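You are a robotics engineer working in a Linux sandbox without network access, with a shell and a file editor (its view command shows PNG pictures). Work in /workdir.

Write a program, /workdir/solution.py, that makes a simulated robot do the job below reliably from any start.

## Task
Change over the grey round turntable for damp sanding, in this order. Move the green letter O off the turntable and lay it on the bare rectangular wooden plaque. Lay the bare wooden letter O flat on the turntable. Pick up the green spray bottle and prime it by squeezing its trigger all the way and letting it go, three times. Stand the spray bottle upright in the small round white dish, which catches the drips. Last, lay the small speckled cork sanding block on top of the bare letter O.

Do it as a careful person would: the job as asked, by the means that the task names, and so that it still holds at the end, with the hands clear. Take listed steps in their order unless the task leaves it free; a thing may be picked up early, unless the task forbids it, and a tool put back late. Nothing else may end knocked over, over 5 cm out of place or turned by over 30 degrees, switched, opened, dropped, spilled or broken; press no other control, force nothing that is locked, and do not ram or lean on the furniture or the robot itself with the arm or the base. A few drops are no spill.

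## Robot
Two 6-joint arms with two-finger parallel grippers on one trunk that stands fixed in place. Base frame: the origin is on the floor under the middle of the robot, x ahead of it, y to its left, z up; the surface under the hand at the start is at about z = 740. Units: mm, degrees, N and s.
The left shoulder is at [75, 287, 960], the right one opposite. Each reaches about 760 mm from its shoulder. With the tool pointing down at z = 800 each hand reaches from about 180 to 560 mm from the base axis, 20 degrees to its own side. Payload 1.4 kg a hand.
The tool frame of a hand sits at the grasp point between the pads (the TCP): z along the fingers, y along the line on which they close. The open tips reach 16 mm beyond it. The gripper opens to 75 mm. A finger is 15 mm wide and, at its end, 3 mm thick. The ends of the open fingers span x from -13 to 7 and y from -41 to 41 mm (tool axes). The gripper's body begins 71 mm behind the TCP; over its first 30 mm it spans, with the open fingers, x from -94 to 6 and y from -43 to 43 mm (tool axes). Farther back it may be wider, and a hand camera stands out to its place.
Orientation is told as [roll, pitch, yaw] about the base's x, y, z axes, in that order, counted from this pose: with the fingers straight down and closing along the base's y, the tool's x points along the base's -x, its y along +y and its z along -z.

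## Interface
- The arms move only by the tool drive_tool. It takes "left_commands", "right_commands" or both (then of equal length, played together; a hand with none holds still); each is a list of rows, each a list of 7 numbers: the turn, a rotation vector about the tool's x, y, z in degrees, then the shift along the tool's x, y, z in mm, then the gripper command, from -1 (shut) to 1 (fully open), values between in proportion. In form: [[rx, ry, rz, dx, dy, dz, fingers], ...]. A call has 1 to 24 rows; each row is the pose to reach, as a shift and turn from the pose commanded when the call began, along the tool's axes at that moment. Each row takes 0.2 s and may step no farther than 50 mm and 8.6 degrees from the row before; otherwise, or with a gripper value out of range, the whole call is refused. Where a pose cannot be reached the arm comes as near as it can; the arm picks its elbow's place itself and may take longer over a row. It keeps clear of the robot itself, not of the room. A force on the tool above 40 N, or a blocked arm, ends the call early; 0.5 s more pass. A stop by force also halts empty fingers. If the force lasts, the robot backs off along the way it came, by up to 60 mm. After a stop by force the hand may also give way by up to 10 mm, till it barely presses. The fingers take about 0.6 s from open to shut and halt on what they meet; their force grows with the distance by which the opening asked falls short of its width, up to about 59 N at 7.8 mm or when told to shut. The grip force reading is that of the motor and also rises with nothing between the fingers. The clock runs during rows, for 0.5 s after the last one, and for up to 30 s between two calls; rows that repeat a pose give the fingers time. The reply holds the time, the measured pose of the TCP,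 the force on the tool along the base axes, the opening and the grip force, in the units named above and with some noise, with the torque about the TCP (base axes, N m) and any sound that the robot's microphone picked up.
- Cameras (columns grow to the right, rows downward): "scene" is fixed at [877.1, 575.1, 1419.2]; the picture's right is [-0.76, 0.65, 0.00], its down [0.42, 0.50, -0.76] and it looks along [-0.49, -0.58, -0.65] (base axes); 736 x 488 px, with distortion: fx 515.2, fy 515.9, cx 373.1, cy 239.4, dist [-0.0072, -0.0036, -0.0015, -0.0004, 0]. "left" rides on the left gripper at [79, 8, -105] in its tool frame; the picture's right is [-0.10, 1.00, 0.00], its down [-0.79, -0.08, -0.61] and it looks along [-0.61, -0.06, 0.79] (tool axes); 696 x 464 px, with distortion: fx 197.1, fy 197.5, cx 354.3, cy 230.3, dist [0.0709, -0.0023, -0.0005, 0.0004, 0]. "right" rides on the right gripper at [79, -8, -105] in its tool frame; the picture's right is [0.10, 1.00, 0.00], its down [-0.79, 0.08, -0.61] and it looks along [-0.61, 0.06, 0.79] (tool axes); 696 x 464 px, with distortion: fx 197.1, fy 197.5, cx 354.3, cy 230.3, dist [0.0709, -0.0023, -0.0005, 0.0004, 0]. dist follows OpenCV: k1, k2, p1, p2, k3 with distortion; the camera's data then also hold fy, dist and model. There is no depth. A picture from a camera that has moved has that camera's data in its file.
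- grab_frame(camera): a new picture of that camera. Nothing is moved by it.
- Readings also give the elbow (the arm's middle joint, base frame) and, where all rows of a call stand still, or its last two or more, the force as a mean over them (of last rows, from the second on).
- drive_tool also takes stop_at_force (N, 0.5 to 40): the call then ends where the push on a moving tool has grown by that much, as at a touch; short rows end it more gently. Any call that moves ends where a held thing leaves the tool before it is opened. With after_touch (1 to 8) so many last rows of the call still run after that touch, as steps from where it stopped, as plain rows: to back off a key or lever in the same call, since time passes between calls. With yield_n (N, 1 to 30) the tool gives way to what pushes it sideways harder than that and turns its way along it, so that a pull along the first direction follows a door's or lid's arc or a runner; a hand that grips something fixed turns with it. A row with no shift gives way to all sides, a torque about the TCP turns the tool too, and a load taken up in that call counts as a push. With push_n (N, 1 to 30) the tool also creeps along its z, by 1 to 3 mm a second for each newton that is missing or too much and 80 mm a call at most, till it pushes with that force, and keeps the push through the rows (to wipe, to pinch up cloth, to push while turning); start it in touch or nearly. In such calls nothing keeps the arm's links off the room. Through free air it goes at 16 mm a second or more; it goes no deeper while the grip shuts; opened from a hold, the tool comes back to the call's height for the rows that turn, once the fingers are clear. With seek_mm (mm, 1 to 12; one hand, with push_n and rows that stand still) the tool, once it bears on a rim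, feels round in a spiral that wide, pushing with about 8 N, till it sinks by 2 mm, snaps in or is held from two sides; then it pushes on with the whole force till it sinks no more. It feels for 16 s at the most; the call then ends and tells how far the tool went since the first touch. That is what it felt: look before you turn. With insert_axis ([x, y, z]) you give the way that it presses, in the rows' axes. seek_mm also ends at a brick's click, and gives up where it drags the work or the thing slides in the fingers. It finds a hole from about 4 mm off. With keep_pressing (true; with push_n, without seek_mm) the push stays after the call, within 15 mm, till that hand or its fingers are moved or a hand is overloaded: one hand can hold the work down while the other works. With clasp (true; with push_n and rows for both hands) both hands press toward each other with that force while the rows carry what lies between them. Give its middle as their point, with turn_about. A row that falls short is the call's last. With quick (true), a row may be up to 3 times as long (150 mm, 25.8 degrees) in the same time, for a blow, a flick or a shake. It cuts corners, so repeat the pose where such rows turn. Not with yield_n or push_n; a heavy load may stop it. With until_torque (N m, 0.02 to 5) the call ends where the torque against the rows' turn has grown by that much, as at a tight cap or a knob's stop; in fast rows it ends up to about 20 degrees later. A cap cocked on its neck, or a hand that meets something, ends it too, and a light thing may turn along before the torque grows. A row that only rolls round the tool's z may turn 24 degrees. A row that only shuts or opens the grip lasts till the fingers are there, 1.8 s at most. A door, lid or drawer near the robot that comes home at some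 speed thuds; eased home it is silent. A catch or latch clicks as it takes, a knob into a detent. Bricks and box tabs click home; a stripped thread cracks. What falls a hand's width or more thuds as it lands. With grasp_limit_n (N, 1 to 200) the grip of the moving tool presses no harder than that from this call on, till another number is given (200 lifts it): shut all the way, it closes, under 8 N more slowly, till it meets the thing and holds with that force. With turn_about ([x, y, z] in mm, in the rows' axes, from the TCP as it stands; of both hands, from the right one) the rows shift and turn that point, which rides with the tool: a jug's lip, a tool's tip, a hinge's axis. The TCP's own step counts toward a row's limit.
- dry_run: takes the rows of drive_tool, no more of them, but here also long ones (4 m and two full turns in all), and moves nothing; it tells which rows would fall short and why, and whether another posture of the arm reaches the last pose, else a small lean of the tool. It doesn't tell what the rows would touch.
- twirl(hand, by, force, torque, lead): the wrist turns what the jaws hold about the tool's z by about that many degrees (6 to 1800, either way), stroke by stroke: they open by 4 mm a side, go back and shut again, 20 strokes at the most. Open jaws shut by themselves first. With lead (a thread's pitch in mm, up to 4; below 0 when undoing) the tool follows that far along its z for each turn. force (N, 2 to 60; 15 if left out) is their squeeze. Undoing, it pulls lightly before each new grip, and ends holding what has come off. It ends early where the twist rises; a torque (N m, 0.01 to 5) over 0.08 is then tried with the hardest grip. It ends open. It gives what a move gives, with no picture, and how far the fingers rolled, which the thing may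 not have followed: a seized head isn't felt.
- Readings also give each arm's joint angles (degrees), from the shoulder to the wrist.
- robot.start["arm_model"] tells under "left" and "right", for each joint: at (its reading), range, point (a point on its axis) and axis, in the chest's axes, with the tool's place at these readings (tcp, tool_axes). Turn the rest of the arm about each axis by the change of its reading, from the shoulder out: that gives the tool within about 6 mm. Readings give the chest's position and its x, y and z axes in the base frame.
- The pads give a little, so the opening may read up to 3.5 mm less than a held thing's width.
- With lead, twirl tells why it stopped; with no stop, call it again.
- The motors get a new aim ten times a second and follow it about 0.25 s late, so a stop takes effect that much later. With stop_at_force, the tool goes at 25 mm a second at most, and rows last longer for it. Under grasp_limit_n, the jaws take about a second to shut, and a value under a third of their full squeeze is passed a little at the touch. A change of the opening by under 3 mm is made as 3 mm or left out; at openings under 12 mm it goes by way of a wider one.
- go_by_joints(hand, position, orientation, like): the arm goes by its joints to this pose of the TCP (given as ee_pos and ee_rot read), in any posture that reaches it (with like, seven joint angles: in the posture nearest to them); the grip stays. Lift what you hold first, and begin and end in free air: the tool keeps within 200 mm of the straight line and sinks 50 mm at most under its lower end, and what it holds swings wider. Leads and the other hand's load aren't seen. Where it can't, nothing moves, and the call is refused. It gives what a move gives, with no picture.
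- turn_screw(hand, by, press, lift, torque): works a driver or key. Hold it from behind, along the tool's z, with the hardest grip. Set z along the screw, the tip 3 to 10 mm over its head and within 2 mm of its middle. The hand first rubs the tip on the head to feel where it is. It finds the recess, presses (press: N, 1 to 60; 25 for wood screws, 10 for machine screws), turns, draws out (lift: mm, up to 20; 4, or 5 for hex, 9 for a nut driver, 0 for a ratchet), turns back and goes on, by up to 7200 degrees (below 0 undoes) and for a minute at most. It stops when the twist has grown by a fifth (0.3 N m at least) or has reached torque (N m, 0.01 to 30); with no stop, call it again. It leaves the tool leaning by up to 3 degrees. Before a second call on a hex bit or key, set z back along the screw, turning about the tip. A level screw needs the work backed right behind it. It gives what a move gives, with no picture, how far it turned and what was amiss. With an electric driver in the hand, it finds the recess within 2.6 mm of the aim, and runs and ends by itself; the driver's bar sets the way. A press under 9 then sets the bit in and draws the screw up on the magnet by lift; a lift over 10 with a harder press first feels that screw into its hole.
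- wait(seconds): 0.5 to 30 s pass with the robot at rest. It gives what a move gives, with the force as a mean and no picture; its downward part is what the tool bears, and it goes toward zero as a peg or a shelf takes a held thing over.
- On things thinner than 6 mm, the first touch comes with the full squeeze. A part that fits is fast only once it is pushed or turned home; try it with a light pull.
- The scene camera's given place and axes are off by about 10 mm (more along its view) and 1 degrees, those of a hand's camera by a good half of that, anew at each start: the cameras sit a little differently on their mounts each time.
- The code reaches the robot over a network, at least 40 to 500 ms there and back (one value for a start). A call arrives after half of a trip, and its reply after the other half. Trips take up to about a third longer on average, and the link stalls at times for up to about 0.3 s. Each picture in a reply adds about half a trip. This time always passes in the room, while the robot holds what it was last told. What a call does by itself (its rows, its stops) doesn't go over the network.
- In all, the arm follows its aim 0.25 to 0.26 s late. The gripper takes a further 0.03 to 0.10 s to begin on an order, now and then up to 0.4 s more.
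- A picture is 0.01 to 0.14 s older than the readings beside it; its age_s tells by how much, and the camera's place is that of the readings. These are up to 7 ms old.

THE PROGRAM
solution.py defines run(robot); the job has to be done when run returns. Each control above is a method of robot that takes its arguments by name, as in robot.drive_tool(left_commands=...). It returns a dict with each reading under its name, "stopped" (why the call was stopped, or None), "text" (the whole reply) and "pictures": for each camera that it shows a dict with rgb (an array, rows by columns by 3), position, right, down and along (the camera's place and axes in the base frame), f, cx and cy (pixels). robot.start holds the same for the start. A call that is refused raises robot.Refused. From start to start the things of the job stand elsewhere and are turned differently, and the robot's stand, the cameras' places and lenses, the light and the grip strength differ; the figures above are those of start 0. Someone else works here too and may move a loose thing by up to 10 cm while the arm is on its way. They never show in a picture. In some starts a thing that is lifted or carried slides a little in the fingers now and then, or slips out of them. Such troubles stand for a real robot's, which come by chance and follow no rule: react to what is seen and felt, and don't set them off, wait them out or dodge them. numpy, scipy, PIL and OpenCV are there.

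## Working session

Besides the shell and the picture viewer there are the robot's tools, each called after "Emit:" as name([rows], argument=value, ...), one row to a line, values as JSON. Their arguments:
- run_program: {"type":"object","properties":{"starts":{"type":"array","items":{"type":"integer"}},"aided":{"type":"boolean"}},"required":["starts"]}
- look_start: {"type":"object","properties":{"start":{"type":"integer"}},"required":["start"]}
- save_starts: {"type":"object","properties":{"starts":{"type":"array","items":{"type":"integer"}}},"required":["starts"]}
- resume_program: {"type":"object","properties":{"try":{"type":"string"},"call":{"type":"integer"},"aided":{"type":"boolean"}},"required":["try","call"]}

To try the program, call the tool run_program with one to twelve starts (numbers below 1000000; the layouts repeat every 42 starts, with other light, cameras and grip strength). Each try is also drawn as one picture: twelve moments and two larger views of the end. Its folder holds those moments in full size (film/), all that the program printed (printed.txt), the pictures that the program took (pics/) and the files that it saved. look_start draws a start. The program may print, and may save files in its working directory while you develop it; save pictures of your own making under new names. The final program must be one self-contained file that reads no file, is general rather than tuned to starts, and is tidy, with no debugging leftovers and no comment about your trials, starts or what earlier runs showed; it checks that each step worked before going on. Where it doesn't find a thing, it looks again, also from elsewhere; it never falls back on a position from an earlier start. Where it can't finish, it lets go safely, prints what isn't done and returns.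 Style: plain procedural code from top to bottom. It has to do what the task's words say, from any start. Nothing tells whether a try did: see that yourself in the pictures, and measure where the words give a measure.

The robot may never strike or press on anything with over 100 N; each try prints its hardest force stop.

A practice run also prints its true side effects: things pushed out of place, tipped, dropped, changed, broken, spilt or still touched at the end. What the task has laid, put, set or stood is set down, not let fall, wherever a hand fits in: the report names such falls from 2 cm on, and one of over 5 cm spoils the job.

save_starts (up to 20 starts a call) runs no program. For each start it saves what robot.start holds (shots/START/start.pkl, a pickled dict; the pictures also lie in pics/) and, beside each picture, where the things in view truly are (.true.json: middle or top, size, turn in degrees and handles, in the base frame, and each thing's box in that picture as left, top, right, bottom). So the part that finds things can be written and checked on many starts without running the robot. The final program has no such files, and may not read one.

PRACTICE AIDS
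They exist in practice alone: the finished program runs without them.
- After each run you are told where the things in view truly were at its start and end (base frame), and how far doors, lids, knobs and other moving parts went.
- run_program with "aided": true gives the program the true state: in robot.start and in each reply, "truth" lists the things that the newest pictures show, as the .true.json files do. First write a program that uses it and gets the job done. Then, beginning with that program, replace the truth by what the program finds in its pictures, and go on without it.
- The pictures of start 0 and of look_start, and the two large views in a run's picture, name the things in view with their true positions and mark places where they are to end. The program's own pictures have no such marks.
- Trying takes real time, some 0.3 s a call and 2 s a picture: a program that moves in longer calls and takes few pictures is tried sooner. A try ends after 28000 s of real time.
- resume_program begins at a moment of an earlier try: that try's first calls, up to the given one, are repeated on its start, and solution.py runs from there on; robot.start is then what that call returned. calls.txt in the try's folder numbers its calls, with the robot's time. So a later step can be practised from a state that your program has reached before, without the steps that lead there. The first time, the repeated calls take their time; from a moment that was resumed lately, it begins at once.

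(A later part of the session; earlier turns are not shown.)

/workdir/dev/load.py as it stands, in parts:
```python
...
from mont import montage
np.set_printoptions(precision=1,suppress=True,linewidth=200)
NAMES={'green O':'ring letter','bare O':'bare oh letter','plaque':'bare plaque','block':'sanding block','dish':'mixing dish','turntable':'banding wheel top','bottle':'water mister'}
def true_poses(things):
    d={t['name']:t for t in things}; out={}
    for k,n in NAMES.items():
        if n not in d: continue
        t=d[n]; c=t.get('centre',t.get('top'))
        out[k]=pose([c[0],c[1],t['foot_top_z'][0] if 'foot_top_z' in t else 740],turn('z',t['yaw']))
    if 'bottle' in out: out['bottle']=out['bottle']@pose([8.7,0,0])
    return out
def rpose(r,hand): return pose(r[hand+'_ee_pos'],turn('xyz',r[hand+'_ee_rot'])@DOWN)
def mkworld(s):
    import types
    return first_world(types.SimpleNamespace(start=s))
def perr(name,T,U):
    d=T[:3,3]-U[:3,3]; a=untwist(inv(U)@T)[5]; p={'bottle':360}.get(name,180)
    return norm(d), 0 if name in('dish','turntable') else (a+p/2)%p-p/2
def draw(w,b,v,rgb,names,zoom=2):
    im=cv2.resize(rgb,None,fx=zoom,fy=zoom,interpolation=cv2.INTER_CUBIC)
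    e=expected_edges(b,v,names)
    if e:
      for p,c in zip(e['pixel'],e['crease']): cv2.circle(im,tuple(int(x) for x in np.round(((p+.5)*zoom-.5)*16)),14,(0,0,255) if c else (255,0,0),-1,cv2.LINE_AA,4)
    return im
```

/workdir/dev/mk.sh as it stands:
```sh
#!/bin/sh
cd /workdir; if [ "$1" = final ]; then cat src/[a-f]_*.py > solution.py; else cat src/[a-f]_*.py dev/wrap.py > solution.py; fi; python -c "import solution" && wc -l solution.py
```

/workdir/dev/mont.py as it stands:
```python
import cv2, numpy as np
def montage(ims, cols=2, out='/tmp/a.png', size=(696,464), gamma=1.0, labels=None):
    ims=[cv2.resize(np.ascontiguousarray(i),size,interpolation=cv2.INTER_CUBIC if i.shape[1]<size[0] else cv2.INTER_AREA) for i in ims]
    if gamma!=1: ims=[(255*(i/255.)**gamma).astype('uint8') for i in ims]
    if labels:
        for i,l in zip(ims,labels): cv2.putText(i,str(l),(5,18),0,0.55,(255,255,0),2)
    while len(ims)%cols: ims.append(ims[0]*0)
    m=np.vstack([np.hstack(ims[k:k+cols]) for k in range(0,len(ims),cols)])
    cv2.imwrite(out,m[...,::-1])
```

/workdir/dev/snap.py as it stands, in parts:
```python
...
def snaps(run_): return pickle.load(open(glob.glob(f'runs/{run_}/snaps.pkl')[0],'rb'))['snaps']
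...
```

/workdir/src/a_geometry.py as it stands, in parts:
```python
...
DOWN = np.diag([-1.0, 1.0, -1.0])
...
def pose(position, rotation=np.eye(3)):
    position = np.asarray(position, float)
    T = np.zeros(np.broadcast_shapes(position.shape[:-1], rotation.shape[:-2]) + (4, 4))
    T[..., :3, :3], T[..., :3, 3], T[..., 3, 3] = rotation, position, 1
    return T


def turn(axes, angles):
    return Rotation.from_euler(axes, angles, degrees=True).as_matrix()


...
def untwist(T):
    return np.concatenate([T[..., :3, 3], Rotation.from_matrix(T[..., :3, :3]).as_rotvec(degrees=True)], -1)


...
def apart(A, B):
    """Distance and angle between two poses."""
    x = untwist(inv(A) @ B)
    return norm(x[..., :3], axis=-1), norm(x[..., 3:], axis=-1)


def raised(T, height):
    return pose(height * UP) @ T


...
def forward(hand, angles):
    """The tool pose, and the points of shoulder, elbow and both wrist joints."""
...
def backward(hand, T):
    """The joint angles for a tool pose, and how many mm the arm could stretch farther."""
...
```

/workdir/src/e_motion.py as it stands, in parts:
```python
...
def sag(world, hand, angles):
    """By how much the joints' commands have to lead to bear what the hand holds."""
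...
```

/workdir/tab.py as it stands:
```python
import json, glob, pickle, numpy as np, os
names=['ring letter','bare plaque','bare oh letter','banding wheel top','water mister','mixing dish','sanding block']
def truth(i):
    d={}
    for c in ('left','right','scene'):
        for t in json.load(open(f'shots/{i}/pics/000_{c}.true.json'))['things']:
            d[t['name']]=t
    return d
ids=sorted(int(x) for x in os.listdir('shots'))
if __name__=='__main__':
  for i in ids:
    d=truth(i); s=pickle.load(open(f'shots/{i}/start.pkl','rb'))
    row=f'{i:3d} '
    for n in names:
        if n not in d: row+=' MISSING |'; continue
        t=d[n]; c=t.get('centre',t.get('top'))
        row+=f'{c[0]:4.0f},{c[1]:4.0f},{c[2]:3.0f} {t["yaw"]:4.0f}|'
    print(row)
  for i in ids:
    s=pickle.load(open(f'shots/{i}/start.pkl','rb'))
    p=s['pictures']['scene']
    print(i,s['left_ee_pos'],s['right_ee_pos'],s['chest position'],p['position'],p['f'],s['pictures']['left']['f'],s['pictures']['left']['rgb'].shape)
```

```bash
cd /workdir; export OMP_NUM_THREADS=1; cat > dev/t12.py <<'E'
import sys; sys.path.insert(0,'dev')
from load import *
J=pickle.load(open(f'runs/{sys.argv[1]}/snaps.pkl','rb'))['joints']
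for call,hand,q0,q,aim,n,hold,who in J:
    if int(sys.argv[2])<=call<=int(sys.argv[3]) and n:
        w={'belief':{'holder':{n:hand},'place':{n:hold}}}; s=sag(w,hand,q)
        print(call,who[:5],q[1:5].round().astype(int),'mv',(q-q0)[1:4],'lag',(aim-q)[1:4],'sag',s[1:4],'%.0f mm'%apart(forward(hand,q)[0],forward(hand,aim)[0])[0])
E
python dev/t12.py 012_start2 125 188; echo; python dev/t12.py 012_start3 112 152; python - <<'E'
import pickle,glob
s=pickle.load(open('/workdir/shots/0/start.pkl','rb')); print([ (j['at'],j['range']) for j in s['arm_model']['left']['joints']] if 'joints' in s['arm_model']['left'] else s['arm_model']['left'])
E
```

```text
136 lift [ 29  88  14 155] mv [-3.  -6.7 10.6] lag [-2.9 -1.7 -2.4] sag [-1.8 -1.3 -3.1] 43 mm
139 trave [ 29  88  10 154] mv [-0.6 -0.3 -2.9] lag [-2.7 -1.2 -4. ] sag [-1.9 -1.4 -3.5] 43 mm
160 trave [54 46  5 92] mv [ 25.4 -41.7  -5.9] lag [-1.2 -3.7 -6.2] sag [-2.6 -1.8 -6.2] 71 mm
166 glide [54 55 -2 92] mv [-0.6  9.2 -7.7] lag [-3.7 -1.6 -6.5] sag [-2.6 -1.8 -6.3] 84 mm
170 lift [52 54  1 92] mv [-2.3 -5.4  6.7] lag [-2.1 -4.8 -2.2] sag [-2.6 -1.8 -6.2] 74 mm
175 trave [53 49  3 92] mv [ 1.  -4.7  1.9] lag [-2.2 -1.1 -6.6] sag [-2.6 -1.8 -6.5] 62 mm
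181 glide [50 61 -5 92] mv [-2.6 13.1 -8.4] lag [-3.7 -1.  -6.9] sag [-2.5 -1.8 -6.2] 80 mm
184 glide [50 60 -6 95] mv [-0.2 -1.2 -0.9] lag [-4.1 -1.7 -6.4] sag [-2.6 -1.8 -6.5] 89 mm
185 glide [50 61 -6 96] mv [-0.5  0.5  0.3] lag [-3.9 -1.1 -5.6] sag [-2.6 -1.8 -6.4] 78 mm
188 glide [51 64 -9 96] mv [ 1.1  3.1 -3.6] lag [-1.8 -1.1 -6.8] sag [-2.6 -1.8 -6.3] 59 mm

114 lift [ 14  97  34 142] mv [-2.3 -8.3 11. ] lag [-2.3 -2.2 -1.7] sag [-1.6 -1.4 -3. ] 37 mm
117 trave [ 34  68  42 142] mv [ 19.9 -29.    7.9] lag [-1.6 -0.9 -3.8] sag [-2.  -1.4 -3.1] 33 mm
138 trave [43 55 19 89] mv [  8.5 -13.6 -21.6] lag [-1.5 -1.3 -5.8] sag [-2.4 -1.7 -5.8] 50 mm
144 glide [43 61 13 90] mv [ 0.3  6.4 -6.4] lag [-1.8 -1.1 -5.7] sag [-2.4 -1.7 -5.7] 51 mm
147 glide [43 66  7 89] mv [ 0.   5.2 -5.6] lag [-2.6 -1.2 -5.7] sag [-2.4 -1.7 -5.7] 60 mm
150 glide [43 67  6 89] mv [ 0.1  1.  -1. ] lag [-1.9 -1.1 -5.9] sag [-2.4 -1.7 -5.7] 52 mm
151 glide [43 69  4 89] mv [ 0.3  1.3 -2. ] lag [ 0.9  1.9 -1.5] sag [-2.4 -1.7 -5.8] 20 mm
{'at': [41.22, 11.63, 0.0, 88.75, 79.84, 89.79, 41.02], 'range': [[-148.0, 173.0], [-88.0, 118.0], [0.0, 0.0], [2.0, 175.0], [-88.0, 88.0], [2.0, 178.0], [-118.0, 118.0]], 'point': [[60.0, 300.0, -40.9], [75.0, 286.8, 0.0], [75.0, 286.8, 0.0], [115.1, 251.7, 258.6], [304.5, 85.8, 273.5], [334.0, 60.0, 199.3], [304.1, 86.0, 164.2]], 'axis': [[0.0, 0.0, -1.0], [0.6589, 0.7522, 0.0], [0.0, 0.0, 0.0], [0.6589, 0.7522, 0.0], [0.6589, 0.7522, 0.0], [0.7522, -0.6589, -0.0039], [0.0053, 0.0002, 1.0]], 'slides': [False, False, False, False, False, False, False], 'tcp': [259.4, 86.1, 33.4], 'tool_axes': [[-1.0, 0.0035, 0.0053], [0.0035, 1.0, -0.0002], [-0.0053, -0.0002, -1.0]]}
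```

```bash
cd /workdir; export OMP_NUM_THREADS=1; python - <<'E'
import sys; sys.path.insert(0,'dev')
from load import *
J=pickle.load(open('runs/012_start4/snaps.pkl','rb'))['joints']
aim=[j[4] for j in J if j[0]==176][0]
src=open('src/a_geometry.py').read()+'''
np.set_printoptions(precision=1,suppress=True,linewidth=200)
def rp(r): return pose(r["left_ee_pos"], turn("xyz", r["left_ee_rot"]) @ DOWN)
def run(robot):
    aim=forward("left",np.array(%s))[0]; t=robot.start["time_s"]
    def go(T,n,tag):
        nonlocal aim,t
        s=untwist(inv(aim)@T); rows=[[*(s[3:]*k/n),*(s[:3]*k/n),-1] for k in range(1,n+1)]
        r=robot.drive_tool(left_commands=rows); aim=T; M=rp(r)
        print(tag,"dt %%.1f"%%(r["time_s"]-t-0.2*n),M[:3,3],"lag %%.0f %%.1f"%%apart(M,T),(backward("left",T)[0]-backward("left",M)[0])[1:4],np.array(r["left_contact_force"]),(r["stopped"] or "")[:60]); t=r["time_s"]
        if r["stopped"]:
            print(r["text"][:420].replace("\\n"," ") if tag=="x" else "",end="")
            r=robot.wait(seconds=2); print("  after",rp(r)[:3,3])
            r=robot.go_by_joints(hand="left",position=T[:3,3].tolist(),orientation=Rotation.from_matrix(T[:3,:3]@DOWN).as_euler("xyz",degrees=True).tolist()); print("  gbj",rp(r)[:3,3],r["stopped"]); t=r["time_s"]
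    go(pose([-30,0,50])@aim,5,"up")
    for k in range(3):
        go(pose([12,0,0])@aim,3,"out")
        go(raised(aim,-20),3,"down")
        go(raised(aim,25),3,"up")
        go(aim,2,"stay")
''' % aim.tolist()
open('solution.py','w').write(src)
E
```

```text
(no output)
```

Emit:
resume_program(try="012_start4", call=176)

```text
start 4: the program crashed; ended at 413 s after 16 calls; force stops 2, the hardest at 40 N; side effects: mister is still touched; picture: runs/013_start4/film.png
truly, at the start (base frame, mm): ring letter middle [661.0, -146.0, 813.0], turned -32.0 degrees; bare plaque middle [718.0, 20.0, 749.0], turned -49.0 degrees; bare oh letter middle [416.0, -215.0, 755.0], turned -104.0 degrees; water mister middle [492.0, 164.0, 852.0], turned 146.0 degrees; small spray bottle trigger middle [517.0, 146.0, 920.0], turned to -0.0 degrees (shut 0.0, open 20.0); mixing dish middle [748.0, 313.0, 754.0], turned 11.0 degrees; sanding block middle [395.0, 43.0, 755.0], turned -142.0 degrees; jar lid middle [355.0, -589.0, 819.0], turned 160.0 degrees; mosaic letter middle [170.0, -421.0, 755.0], turned -135.0 degrees; stencilled tee letter middle [257.0, -330.0, 755.0], turned -135.0 degrees; sage paint jar middle [355.0, -589.0, 782.0], turned 160.0 degrees; tub lid middle [117.0, -596.0, 789.0], turned 171.0 degrees; filler tub middle [117.0, -596.0, 765.0], turned 171.0 degrees; grey paintbrush middle [492.0, -497.0, 746.0], turned -57.0 degrees; black paintbrush middle [298.0, -753.0, 829.0], turned -174.0 degrees; crumpled glove middle [458.0, -613.0, 746.0]
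truly, at the end (base frame, mm): ring letter middle [712.0, 35.0, 773.0], turned -134.0 degrees; bare plaque middle [718.0, 20.0, 749.0], turned -49.0 degrees; bare oh letter middle [636.0, -127.0, 813.0], turned -103.0 degrees; water mister middle [687.0, 312.0, 853.0], turned -176.0 degrees; small spray bottle trigger middle [742.0, 316.0, 903.0], turned to -0.0 degrees (shut 0.0, open 20.0); mixing dish middle [748.0, 313.0, 754.0], turned 11.0 degrees; sanding block middle [395.0, 43.0, 755.0], turned -142.0 degrees; jar lid middle [355.0, -589.0, 819.0], turned 160.0 degrees; bare aitch letter middle [831.0, 138.0, 755.0], turned -138.0 degrees; bare ell letter middle [932.0, 239.0, 755.0], turned -135.0 degrees; tub lid middle [117.0, -596.0, 789.0], turned 171.0 degrees; sage paint jar middle [355.0, -589.0, 782.0], turned 160.0 degrees; mosaic letter middle [170.0, -421.0, 755.0], turned -135.0 degrees; filler tub middle [117.0, -596.0, 765.0], turned 171.0 degrees; black paintbrush middle [298.0, -753.0, 829.0], turned -174.0 degrees; stencilled tee letter middle [257.0, -330.0, 755.0], turned -135.0 degrees
truly, parts that move: small spray bottle trigger turns from 0 (shut) to 20 (open) degrees: -0 at the start, -0 to 20 on the way, -0 at the end; banding wheel head turns from 0 (shut) to 360 (open) degrees: 0 at the start, -0.4 to 0 on the way, -0.3 at the end
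up dt 1.2 [ 729.7  315.  1050.9] lag 121 18.1 [ -5.1  -2.6 -10.5] [ 0.4  0.5 -2. ] stopped in row 5 (left hand): the arm was blocked; the comma
  after [ 729.7  315.  1050.4]
  gbj [ 737.1  314.8 1082.1] None
out dt 0.6 [ 744.2  314.4 1112.8] lag 59 9.3 [-1.5 -2.3 -5.4] [-14.4  -0.1  -9.5] 
down dt 0.7 [ 746.6  314.2 1067.9] lag 84 12.2 [-4.  -0.9 -7.2] [14.7  0.9 -1. ] 
up dt 0.6 [ 743.8  314.4 1126.1] lag 51 8.1 [-0.9 -2.6 -4.7] [-10.9  -0.7  -9. ] 
stay dt 0.7 [ 743.6  314.3 1125.6] lag 51 8.2 [-0.8 -2.7 -4.7] [-10.   -0.3  -8.9] 
out dt 0.6 [ 756.9  314.3 1124.7] lag 52 8.2 [-0.6 -3.3 -4.3] [-16.4  -0.1 -12.2] 
down dt 0.7 [ 759.   315.7 1075.7] lag 81 11.9 [-3.9 -0.6 -7.4] [19.1  0.4  1. ] 
up dt 1.1 [ 754.1  314.8 1082.4] lag 100 15.7 [-1.9 -5.3 -8.5] [-7.   0.2 -6.3] stopped in row 3 (left hand): the arm was blocked; the comma
  after [ 753.6  314.8 1071.2]
  gbj [ 743.6  315.6 1014.2] stopped (left hand): the force on the tool passed its limit at 40 N (the readings are from after the stop); the commanded pose is now the measured one
stay dt 0.7 [ 747.8  315.  1006.1] lag 176 26.0 [ -5.7  -7.4 -12.8] [17.3  0.  -1.7] 
out dt 0.9 [746.1 313.9 981. ] lag 202 28.9 [ -3.5 -14.3 -11. ] [-15.1  -0.1 -10.2] stopped in row 3 (left hand): the force on the tool passed i
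  after [740.  314.4 963.7]
Traceback (most recent call last):
  File "solution.py", line 279, in run
    go(pose([12,0,0])@aim,3,"out")
    ~~^^^^^^^^^^^^^^^^^^^^^^^^^^^^
  File "solution.py", line 276, in go
    r=robot.go_by_joints(hand="left",position=T[:3,3].tolist(),orientation=Rotation.from_matrix(T[:3,:3]@DOWN).as_euler("xyz",degrees=True).tolist()); print("  gbj",rp(r)[:3,3],r["stopped"]); t=r["time_s"]
Refused: it found no way there; nothing moved
```

```bash
cd /workdir; export OMP_NUM_THREADS=1; python - <<'E'
import sys; sys.path.insert(0,'dev')
from load import *
J=pickle.load(open('runs/012_start4/snaps.pkl','rb'))['joints']
aim=[j[4] for j in J if j[0]==176][0]; print(aim)
src=open('src/a_geometry.py').read()+'''
np.set_printoptions(precision=1,suppress=True,linewidth=200)
def rp(r): return pose(r["left_ee_pos"], turn("xyz", r["left_ee_rot"]) @ DOWN)
def run(robot):
    q0=np.array(%s); q=q0; t=0
    def gbj(g):
        nonlocal q,t
        T=forward("left",g)[0]; q=g
        r=robot.go_by_joints(hand="left",position=T[:3,3].tolist(),orientation=Rotation.from_matrix(T[:3,:3]@DOWN).as_euler("xyz",degrees=True).tolist()); t=r["time_s"]
        if r["stopped"]: print("gbj",r["stopped"][:50])
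    def go(d,n,tag):
        nonlocal q,t
        g=q+np.r_[0,d,0,0]; A=forward("left",q)[0]; P=forward("left",np.linspace(q,g,n+1)[1:])[0]
        r=robot.drive_tool(left_commands=[[*s[3:],*s[:3],-1] for s in untwist(inv(A)@P).tolist()]); q=g; M=rp(r)
        if tag or r["stopped"]: print(tag,d,"dt %%.1f"%%(r["time_s"]-t-0.2*n),M[2,3].round(),"lag %%.0f %%.1f"%%apart(M,P[-1]),(g-np.delete(r["left_joint angles"],2))[1:4],(r["stopped"] or "")[11:18]); 
        t=r["time_s"]
        return r["stopped"]
    for base in (q0+[0,-6,2,-4,0,0],q0+[0,-12,8,-4,0,0],q0+[0,-18,14,-4,0,0]):
        print("base",base[1:4])
        for d in ([-5,0,0],[0,-5,0],[0,0,-6],[-5,-4,0],[-5,0,-6],[0,-5,-6],[-4,-4,-5]):
            gbj(base-np.r_[0,3,3,3,0,0]); go([3,3,3],4,"")
            go(d,8,"t")
''' % aim.tolist()
open('solution.py','w').write(src)
E
```

```text
[-0.8 47.4 49.1 -5.5 91.9  1.9]
```

Emit:
resume_program(try="012_start4", call=176)

```text
start 4: the program ran to its end; ended at 500 s after 63 calls; force stops 0; side effects: mister is still touched; picture: runs/014_start4/film.png
truly, at the start (base frame, mm): ring letter middle [661.0, -146.0, 813.0], turned -32.0 degrees; bare plaque middle [718.0, 20.0, 749.0], turned -49.0 degrees; bare oh letter middle [416.0, -215.0, 755.0], turned -104.0 degrees; water mister middle [492.0, 164.0, 852.0], turned 146.0 degrees; small spray bottle trigger middle [517.0, 146.0, 920.0], turned to -0.0 degrees (shut 0.0, open 20.0); mixing dish middle [748.0, 313.0, 754.0], turned 11.0 degrees; sanding block middle [395.0, 43.0, 755.0], turned -142.0 degrees; jar lid middle [355.0, -589.0, 819.0], turned 160.0 degrees; mosaic letter middle [170.0, -421.0, 755.0], turned -135.0 degrees; stencilled tee letter middle [257.0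, -330.0, 755.0], turned -135.0 degrees; sage paint jar middle [355.0, -589.0, 782.0], turned 160.0 degrees; tub lid middle [117.0, -596.0, 789.0], turned 171.0 degrees; filler tub middle [117.0, -596.0, 765.0], turned 171.0 degrees; grey paintbrush middle [492.0, -497.0, 746.0], turned -57.0 degrees; black paintbrush middle [298.0, -753.0, 829.0], turned -174.0 degrees; crumpled glove middle [458.0, -613.0, 746.0]
truly, at the end (base frame, mm): ring letter middle [712.0, 35.0, 773.0], turned -134.0 degrees; bare plaque middle [718.0, 20.0, 749.0], turned -49.0 degrees; bare oh letter middle [636.0, -127.0, 813.0], turned -103.0 degrees; water mister middle [714.0, 311.0, 1046.0], turned -176.0 degrees; small spray bottle trigger middle [736.0, 315.0, 1117.0], turned to -0.0 degrees (shut 0.0, open 20.0); mixing dish middle [748.0, 313.0, 754.0], turned 11.0 degrees; sanding block middle [395.0, 43.0, 755.0], turned -142.0 degrees; jar lid middle [355.0, -589.0, 819.0], turned 160.0 degrees; tub lid middle [117.0, -596.0, 789.0], turned 171.0 degrees; sage paint jar middle [355.0, -589.0, 782.0], turned 160.0 degrees; mosaic letter middle [170.0, -421.0, 755.0], turned -135.0 degrees; filler tub middle [117.0, -596.0, 765.0], turned 171.0 degrees; black paintbrush middle [298.0, -753.0, 829.0], turned -174.0 degrees; stencilled tee letter middle [257.0, -330.0, 755.0], turned -135.0 degrees; jar lid middle [149.0, -739.0, 805.0], turned -142.0 degrees; bottle cap middle [207.0, -846.0, 934.0], turned -164.0 degrees
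truly, parts that move: small spray bottle trigger turns from 0 (shut) to 20 (open) degrees: -0 at the start, -0 to -0 on the way, -0 at the end
base [41.4 51.1 -9.5]
t [-5, 0, 0] dt 1.1 1106.0 lag 144 22.1 [ -5.6  -2.6 -13.9] row 8 (
 [3, 3, 3] dt 1.2 1077.0 lag 115 19.0 [ -3.3  -2.8 -13. ] row 4 (
t [0, -5, 0] dt 0.6 1107.0 lag 129 20.2 [ -4.3  -2.7 -13.3] 
 [3, 3, 3] dt 1.2 1078.0 lag 115 19.1 [ -2.9  -3.4 -12.9] row 4 (
t [0, 0, -6] dt 1.1 1044.0 lag 174 28.9 [ -4.4  -4.9 -19.7] row 8 (
t [-5, -4, 0] dt 1.1 1129.0 lag 155 23.7 [ -5.5  -3.7 -14.6] row 8 (
t [-5, 0, -6] dt 1.2 1123.0 lag 153 23.8 [ -5.5  -2.8 -15.6] row 8 (
 [3, 3, 3] dt 1.1 1079.0 lag 113 18.8 [ -2.9  -3.2 -12.7] row 4 (
t [0, -5, -6] dt 0.6 1129.0 lag 133 21.4 [ -4.1  -2.6 -14.8] 
 [3, 3, 3] dt 1.2 1081.0 lag 112 18.8 [ -3.1  -2.5 -13.2] row 4 (
t [-4, -4, -5] dt 0.7 1161.0 lag 135 21.5 [ -6.3   0.9 -16.1] 
base [35.4 57.1 -9.5]
t [-5, 0, 0] dt 1.2 1125.0 lag 141 22.0 [ -5.4  -2.7 -13.9] row 8 (
 [3, 3, 3] dt 1.1 1099.0 lag 111 18.8 [ -3.3  -2.2 -13.3] row 4 (
t [0, -5, 0] dt 1.2 1079.0 lag 173 28.6 [ -5.9  -2.9 -19.9] row 8 (
 [3, 3, 3] dt 1.1 1098.0 lag 112 18.8 [ -3.3  -2.5 -13.1] row 4 (
t [0, 0, -6] dt 1.2 1062.0 lag 173 29.0 [ -5.   -4.  -20.2] row 8 (
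t [-5, -4, 0] dt 1.1 1151.0 lag 149 23.2 [ -5.1  -3.7 -14.5] row 8 (
 [3, 3, 3] dt 1.4 1094.0 lag 116 19.7 [ -3.1  -2.9 -13.7] row 4 (
t [-5, 0, -6] dt 1.1 1090.0 lag 201 32.2 [ -8.3  -1.9 -22.1] row 8 (
 [3, 3, 3] dt 1.2 1096.0 lag 114 19.1 [ -3.2  -2.8 -13.1] row 4 (
t [0, -5, -6] dt 0.6 1147.0 lag 132 21.2 [ -4.2  -2.7 -14.4] 
 [3, 3, 3] dt 1.1 1100.0 lag 109 18.7 [ -3.2  -2.1 -13.4] row 4 (
t [-4, -4, -5] dt 1.2 1120.0 lag 191 31.0 [ -8.  -1. -22.] row 8 (
base [29.4 63.1 -9.5]
 [3, 3, 3] dt 1.2 1113.0 lag 111 19.1 [ -3.1  -2.5 -13.5] row 4 (
t [-5, 0, 0] dt 1.1 1097.0 lag 181 29.6 [ -8.   -1.5 -20.2] row 8 (
 [3, 3, 3] dt 1.1 1114.0 lag 110 18.9 [ -3.1  -2.6 -13.2] row 4 (
t [0, -5, 0] dt 0.7 1143.0 lag 125 20.3 [ -4.   -2.9 -13.4] 
 [3, 3, 3] dt 1.1 1116.0 lag 108 18.6 [ -2.8  -2.8 -13. ] row 4 (
t [0, 0, -6] dt 0.7 1131.0 lag 119 19.9 [ -3.1  -3.3 -13.6] 
t [-5, -4, 0] dt 1.1 1168.0 lag 145 23.0 [ -5.1  -3.4 -14.6] row 8 (
t [-5, 0, -6] dt 1.2 1158.0 lag 146 23.6 [ -5.3  -2.7 -15.6] row 8 (
 [3, 3, 3] dt 1.1 1116.0 lag 108 18.8 [ -3.   -2.4 -13.3] row 4 (
t [0, -5, -6] dt 0.9 1164.0 lag 130 21.3 [ -4.1  -2.5 -14.7] 
t [-4, -4, -5] dt 1.1 1170.0 lag 154 24.4 [ -5.4  -3.2 -15.8] row 8 (
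```

```bash
cd /workdir; export OMP_NUM_THREADS=1; python - <<'E'
s=open('solution.py').read()
s=s[:s.index('    def go(d,n,tag)')]+'''    def go(d,n,**o):
        nonlocal q,t
        g=q+np.r_[0,d,0,0]; A=forward("left",q)[0]; P=forward("left",np.linspace(q,g,n+1)[1:])[0]
        r=robot.drive_tool(left_commands=[[*s[3:],*s[:3],-1] for s in untwist(inv(A)@P).tolist()],**o); q=g; M=rp(r)
        out="%s %.0f/%.1f"%("B" if r["stopped"] else "ok",apart(M,P[-1])[0],(g-np.delete(r["left_joint angles"],2))[3]); t=r["time_s"]
        return out
    base=q0+[0,-12,8,-4,0,0]
    for o in ({},{"yield_n":30},{"stop_at_force":40},{"quick":True},{"until_torque":5}):
        out=[]
        for d,n in (([0,0,0],3),([1,1,1],3),([-1,-1,-2],3),([-3,0,-4],12),([0,0,0],10)):
            gbj(base-np.r_[0,2,2,2,0,0]); gbj(base); out.append(go(d,n,**o))
        print(o,out)
    for d in (0.3,1,3,10,25):
        t0=t; gbj(base+[d,0,0,0,0,0]); t1=t; r=robot.wait(seconds=1); print("gbj",d,"%.2f s"%(t1-t0),"lag %.0f"%apart(rp(r),forward("left",q)[0])[0],(q-np.delete(r["left_joint angles"],2))[:4],r["stopped"]); gbj(base)
    for p in (0,10,20,30,40):
        b=base+[0,0,0,p,0,0]+np.array([0,-p/3,0,0,0,0]); out=[]
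        for d in ([0,0,-3],[0,0,3],[-3,-3,0]):
            gbj(b); out.append(go(d,4))
        print(p,out)
'''
open('solution.py','w').write(s)
E
```

```text
(no output)
```

Emit:
resume_program(try="012_start4", call=176)

```text
start 4: the program ran to its end; ended at 549 s after 120 calls; force stops 0; side effects: mister is still touched; picture: runs/015_start4/film.png
truly, at the start (base frame, mm): ring letter middle [661.0, -146.0, 813.0], turned -32.0 degrees; bare plaque middle [718.0, 20.0, 749.0], turned -49.0 degrees; bare oh letter middle [416.0, -215.0, 755.0], turned -104.0 degrees; water mister middle [492.0, 164.0, 852.0], turned 146.0 degrees; small spray bottle trigger middle [517.0, 146.0, 920.0], turned to -0.0 degrees (shut 0.0, open 20.0); mixing dish middle [748.0, 313.0, 754.0], turned 11.0 degrees; sanding block middle [395.0, 43.0, 755.0], turned -142.0 degrees; jar lid middle [355.0, -589.0, 819.0], turned 160.0 degrees; mosaic letter middle [170.0, -421.0, 755.0], turned -135.0 degrees; stencilled tee letter middle [257.0, -330.0, 755.0], turned -135.0 degrees; sage paint jar middle [355.0, -589.0, 782.0], turned 160.0 degrees; tub lid middle [117.0, -596.0, 789.0], turned 171.0 degrees; filler tub middle [117.0, -596.0, 765.0], turned 171.0 degrees; grey paintbrush middle [492.0, -497.0, 746.0], turned -57.0 degrees; black paintbrush middle [298.0, -753.0, 829.0], turned -174.0 degrees; crumpled glove middle [458.0, -613.0, 746.0]
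truly, at the end (base frame, mm): ring letter middle [712.0, 35.0, 773.0], turned -134.0 degrees; bare plaque middle [718.0, 20.0, 749.0], turned -49.0 degrees; bare oh letter middle [636.0, -127.0, 813.0], turned -103.0 degrees; water mister middle [590.0, 307.0, 1067.0], turned -176.0 degrees; small spray bottle trigger middle [633.0, 312.0, 1128.0], turned to -0.0 degrees (shut 0.0, open 20.0); mixing dish middle [748.0, 313.0, 754.0], turned 11.0 degrees; sanding block middle [395.0, 43.0, 755.0], turned -142.0 degrees; jar lid middle [355.0, -589.0, 819.0], turned 160.0 degrees; tub lid middle [117.0, -596.0, 789.0], turned 171.0 degrees; sage paint jar middle [355.0, -589.0, 782.0], turned 160.0 degrees; mosaic letter middle [170.0, -421.0, 755.0], turned -135.0 degrees; filler tub middle [117.0, -596.0, 765.0], turned 171.0 degrees; black paintbrush middle [298.0, -753.0, 829.0], turned -174.0 degrees; stencilled tee letter middle [257.0, -330.0, 755.0], turned -135.0 degrees; jar lid middle [149.0, -739.0, 805.0], turned -142.0 degrees; bottle cap middle [207.0, -846.0, 934.0], turned -164.0 degrees
truly, parts that move: small spray bottle trigger turns from 0 (shut) to 20 (open) degrees: -0 at the start, -0 to -0 on the way, -0 at the end; banding wheel head turns from 0 (shut) to 360 (open) degrees: -0.3 at the start, -0.3 to -0.3 on the way, -0.3 at the end
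{} ['B 115/-13.7', 'ok 57/-6.5', 'ok 84/-8.0', 'ok 94/-7.9', 'B 108/-13.1']
{'yield_n': 30} ['B 115/-12.9', 'B 107/-12.8', 'B 138/-14.4', 'B 146/-15.2', 'B 116/-13.1']
{'stop_at_force': 40} ['B 113/-13.2', 'ok 58/-6.7', 'B 138/-14.4', 'B 151/-15.1', 'B 117/-13.1']
{'quick': True} ['B 114/-13.3', 'B 107/-12.7', 'B 137/-14.3', 'B 149/-14.9', 'ok 59/-6.8']
{'until_torque': 5} ['B 115/-13.0', 'B 105/-12.8', 'B 142/-14.0', 'B 147/-15.0', 'B 115/-12.8']
gbj 0.3 0.90 s lag 90 [ 0.1 -3.5 -2.4 -7.1] None
gbj 1 0.90 s lag 88 [ 0.2 -3.4 -2.4 -6.9] None
gbj 3 0.90 s lag 86 [ 0.1 -3.4 -2.2 -7.1] None
gbj 10 0.90 s lag 85 [-0.4 -3.3 -2.2 -6.8] None
gbj 25 1.10 s lag 82 [ 0.3 -3.5 -1.7 -6.6] None
0 ['B 137/-13.8', 'B 130/-11.4', 'B 146/-13.7']
10 ['B 128/-13.2', 'B 116/-10.1', 'B 133/-12.3']
20 ['B 116/-11.5', 'B 100/-9.4', 'B 116/-11.6']
30 ['B 100/-10.4', 'ok 59/-3.8', 'ok 65/-5.5']
40 ['ok 55/-5.0', 'ok 46/-3.2', 'ok 55/-4.6']
```

```bash
cd /workdir; export OMP_NUM_THREADS=1; python - <<'E'
s=open('solution.py').read()
s=s[:s.index('    def gbj(g)')]+'''    def gbj(T):
        r=robot.go_by_joints(hand="left",position=T[:3,3].tolist(),orientation=Rotation.from_matrix(T[:3,:3]@DOWN).as_euler("xyz",degrees=True).tolist(),like=np.insert(backward("left",T)[0],2,0).tolist())
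        return "%s%s"%(rp(r)[[0,2],3],(r["stopped"] or "")[:60])
    base=q0+[0,-6,6,-2,0,0]; F=lambda d: forward("left",base+np.r_[0,d,0,0])[0]
    print("from above",gbj(F([-4,-4,-4])),gbj(F([-2,-2,-2])),gbj(F([0,0,0])),"same",[gbj(F([0,0,0])) for _ in range(4)])
    print("down steps",[gbj(F(np.ones(3)*0.2*k)) for k in range(1,8)])
    print("up steps",[gbj(F(np.ones(3)*0.2*k)) for k in range(6,-8,-1)])
    print("same",[gbj(F(np.ones(3)*-1.4)) for _ in range(2)])
    T=F([0,0,0])
    for k in range(1,16):
        try: print(k,gbj(pose([-4*min(k,8),0,-14*k])@T),end="; ")
        except robot.Refused as e: print(k,e); break
    for k in range(14,7,-1):
        try: print(k,gbj(pose([-4*min(k,8),0,-14*k])@T),end="; ")
        except robot.Refused as e: print(k,e)
'''
s=s.replace("range(1,16)","range(1,14)").replace("range(14,7,-1)","range(12,5,-1)")
open('solution.py','w').write(s)
E
```

```text
(no output)
```

Emit:
resume_program(try="012_start4", call=176)

```text
start 4: the program ran to its end; ended at 432 s after 50 calls; force stops 0; side effects: mister is still touched; picture: runs/016_start4/film.png
truly, at the start (base frame, mm): ring letter middle [661.0, -146.0, 813.0], turned -32.0 degrees; bare plaque middle [718.0, 20.0, 749.0], turned -49.0 degrees; bare oh letter middle [416.0, -215.0, 755.0], turned -104.0 degrees; water mister middle [492.0, 164.0, 852.0], turned 146.0 degrees; small spray bottle trigger middle [517.0, 146.0, 920.0], turned to -0.0 degrees (shut 0.0, open 20.0); mixing dish middle [748.0, 313.0, 754.0], turned 11.0 degrees; sanding block middle [395.0, 43.0, 755.0], turned -142.0 degrees; jar lid middle [355.0, -589.0, 819.0], turned 160.0 degrees; mosaic letter middle [170.0, -421.0, 755.0], turned -135.0 degrees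; stencilled tee letter middle [257.0, -330.0, 755.0], turned -135.0 degrees; sage paint jar middle [355.0, -589.0, 782.0], turned 160.0 degrees; tub lid middle [117.0, -596.0, 789.0], turned 171.0 degrees; filler tub middle [117.0, -596.0, 765.0], turned 171.0 degrees; grey paintbrush middle [492.0, -497.0, 746.0], turned -57.0 degrees; black paintbrush middle [298.0, -753.0, 829.0], turned -174.0 degrees; crumpled glove middle [458.0, -613.0, 746.0]
truly, at the end (base frame, mm): ring letter middle [712.0, 35.0, 773.0], turned -134.0 degrees; bare plaque middle [718.0, 20.0, 749.0], turned -49.0 degrees; bare oh letter middle [636.0, -127.0, 813.0], turned -103.0 degrees; water mister middle [710.0, 312.0, 870.0], turned -176.0 degrees; small spray bottle trigger middle [744.0, 316.0, 936.0], turned to -0.0 degrees (shut 0.0, open 20.0); mixing dish middle [698.0, 310.0, 754.0], turned 12.0 degrees; sanding block middle [395.0, 43.0, 755.0], turned -142.0 degrees; jar lid middle [355.0, -589.0, 819.0], turned 160.0 degrees; tub lid middle [117.0, -596.0, 789.0], turned 171.0 degrees; bare aitch letter middle [831.0, 138.0, 755.0], turned -138.0 degrees; bare ell letter middle [932.0, 239.0, 755.0], turned -135.0 degrees; sage paint jar middle [355.0, -589.0, 782.0], turned 160.0 degrees; mosaic letter middle [170.0, -421.0, 755.0], turned -135.0 degrees; filler tub middle [117.0, -596.0, 765.0], turned 171.0 degrees; black paintbrush middle [298.0, -753.0, 829.0], turned -174.0 degrees; stencilled tee letter middle [257.0, -330.0, 755.0], turned -135.0 degrees
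truly, parts that move: small spray bottle trigger turns from 0 (shut) to 20 (open) degrees: -0 at the start, -0 to -0 on the way, -0 at the end
from above [ 737.4 1177.5] [ 740.7 1139.9] [ 743.2 1090.3] same ['[ 743.1 1090.5]', '[ 743.1 1090.3]', '[ 743.1 1090.2]', '[ 743.1 1090.1]']
down steps ['[ 742.6 1085.3]', '[ 742.9 1081.8]', '[ 742.6 1077.2]', '[ 742.6 1076.9]', '[ 742.4 1072.9]', '[ 743.  1068.5]', '[ 742.4 1060.3]']
up steps ['[ 742.4 1060.7]', '[ 742.3 1061. ]', '[ 742.4 1062. ]', '[ 742.7 1063.3]', '[ 743.3 1065.7]', '[ 743.9 1070.1]', '[ 744.  1070.9]', '[ 744.4 1073. ]', '[ 745. 1077.]', '[ 745.3 1077.4]', '[ 746.1 1081.4]', '[ 746.  1086.8]', '[ 746.2 1088.6]', '[ 746.2 1092.1]']
same ['[ 746.2 1092.1]', '[ 746.2 1092.5]']
1 [ 740.8 1050.4]; 2 [ 735.9 1040. ]; 3 [ 730.9 1026.2]; 4 [ 725.8 1012.7]; 5 [ 721.2 1006.5]; 6 [ 719.  1005.1]; 7 [ 716.5 1006. ]; 8 [712.2 997.7]; 9 [711.3 995.5]; 10 [710.8 992.2]; 11 [711.1 983.8]; 12 [711.8 982.5]; 13 [714.1 981.9]; 12 [714.  983.7]; 11 [714.  984.6]; 10 [712.5 984.2]; 9 [711.4 983.7]; 8 [709.2 984.3]; 7 [710.1 983.8]; 6 [713.3 992.1];
```

```bash
cd /workdir; export OMP_NUM_THREADS=1; cat > dev/t13.py <<'E'
import sys; sys.path.insert(0,'dev')
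from load import *
np.set_printoptions(precision=2)
D={}
for r in sorted(sum([glob.glob(f'runs/{a}') for a in sys.argv[1:]],[])):
    J=pickle.load(open(r+'/snaps.pkl','rb'))['joints']; prev={}; mx={}
    for call,hand,q0,q,aim,n,hold,who in J:
        w={'belief':{'holder':{n:hand} if n else {},'place':{n:hold}}}
        s=sag(w,hand,q); lead=aim-q-s; T,P=forward(hand,q); mx[n]=max(mx.get(n,0),round(apart(T,forward(hand,aim)[0])[0]))
        lever=norm(T[:2,3]-P[[0,0,1,2,3,3],:2],axis=1)/1000
        if who in('glide','lift','follow') and hand in prev and np.abs(lead).max()<3:
            for j in range(6):
                if abs(q[j]-q0[j])>0.6: D.setdefault(j,[]).append((r,hand,np.sign(q[j]-q0[j])*lead[j],abs(prev[hand][j]),lever[j],abs(s[j])))
        prev[hand]=lead
    print(r[5:],mx)
for j,L in sorted(D.items()):
    f=np.array([x[2] for x in L]); p=np.array([x[3] for x in L]); lv=np.array([x[4] for x in L]); s=np.array([x[5] for x in L]); key=np.array([x[0][-2:]+x[1][0] for x in L])
    A=np.c_[1+0*f,lv,s]; c=np.linalg.lstsq(A,f,rcond=None)[0]
    print(j,len(L),'mean %.2f sd %.2f'%(f.mean(),f.std()),'prev err %.2f'%np.sqrt(np.mean((f-p)**2)),'model',c,'err %.2f'%np.std(f-A@c),' '.join('%s:%.2f'%(k,np.median(f[key==k])) for k in sorted(set(key))))
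E
python dev/t13.py '012_*'
```

```text
012_start1 {None: 15, 'green O': 33, 'bare O': 24, 'bottle': 34, 'block': 39}
012_start2 {None: 14, 'green O': 23, 'bare O': 24, 'bottle': 89, 'block': 27}
012_start3 {None: 17, 'green O': 43, 'bare O': 20, 'bottle': 60, 'block': 23}
012_start4 {None: 26, 'bottle': 84, 'green O': 44, 'bare O': 20}
0 27 mean 0.20 sd 0.09 prev err 0.14 model [-0.01  0.48  0.  ] err 0.07 t1l:0.16 t1r:0.37 t2l:0.22 t2r:0.15 t3l:0.16 t3r:0.14 t4l:0.27 t4r:0.19
1 121 mean 0.80 sd 0.42 prev err 0.55 model [0.07 1.42 0.06] err 0.38 t1l:0.73 t1r:0.75 t2l:1.04 t2r:0.62 t3l:0.69 t3r:0.70 t4l:0.84 t4r:0.75
2 150 mean 0.46 sd 0.43 prev err 0.59 model [0.36 0.23 0.07] err 0.43 t1l:0.47 t1r:0.47 t2l:0.40 t2r:0.45 t3l:0.45 t3r:0.52 t4l:0.42 t4r:0.49
3 152 mean 0.44 sd 0.48 prev err 0.60 model [0.32 0.87 0.  ] err 0.48 t1l:0.52 t1r:0.64 t2l:0.35 t2r:0.43 t3l:0.30 t3r:0.56 t4l:0.58 t4r:0.26
4 47 mean 0.39 sd 0.24 prev err 0.28 model [0.1  2.3  0.07] err 0.22 t1l:0.21 t1r:0.26 t2l:0.46 t2r:0.37 t3l:0.21 t3r:0.51 t4l:0.45 t4r:0.49
5 45 mean 0.24 sd 0.26 prev err 0.32 model [ 0.15  0.86 -0.2 ] err 0.25 t1l:0.26 t1r:0.38 t2l:0.24 t2r:0.25 t3l:0.13 t3r:0.38 t4l:0.16 t4r:0.16
```

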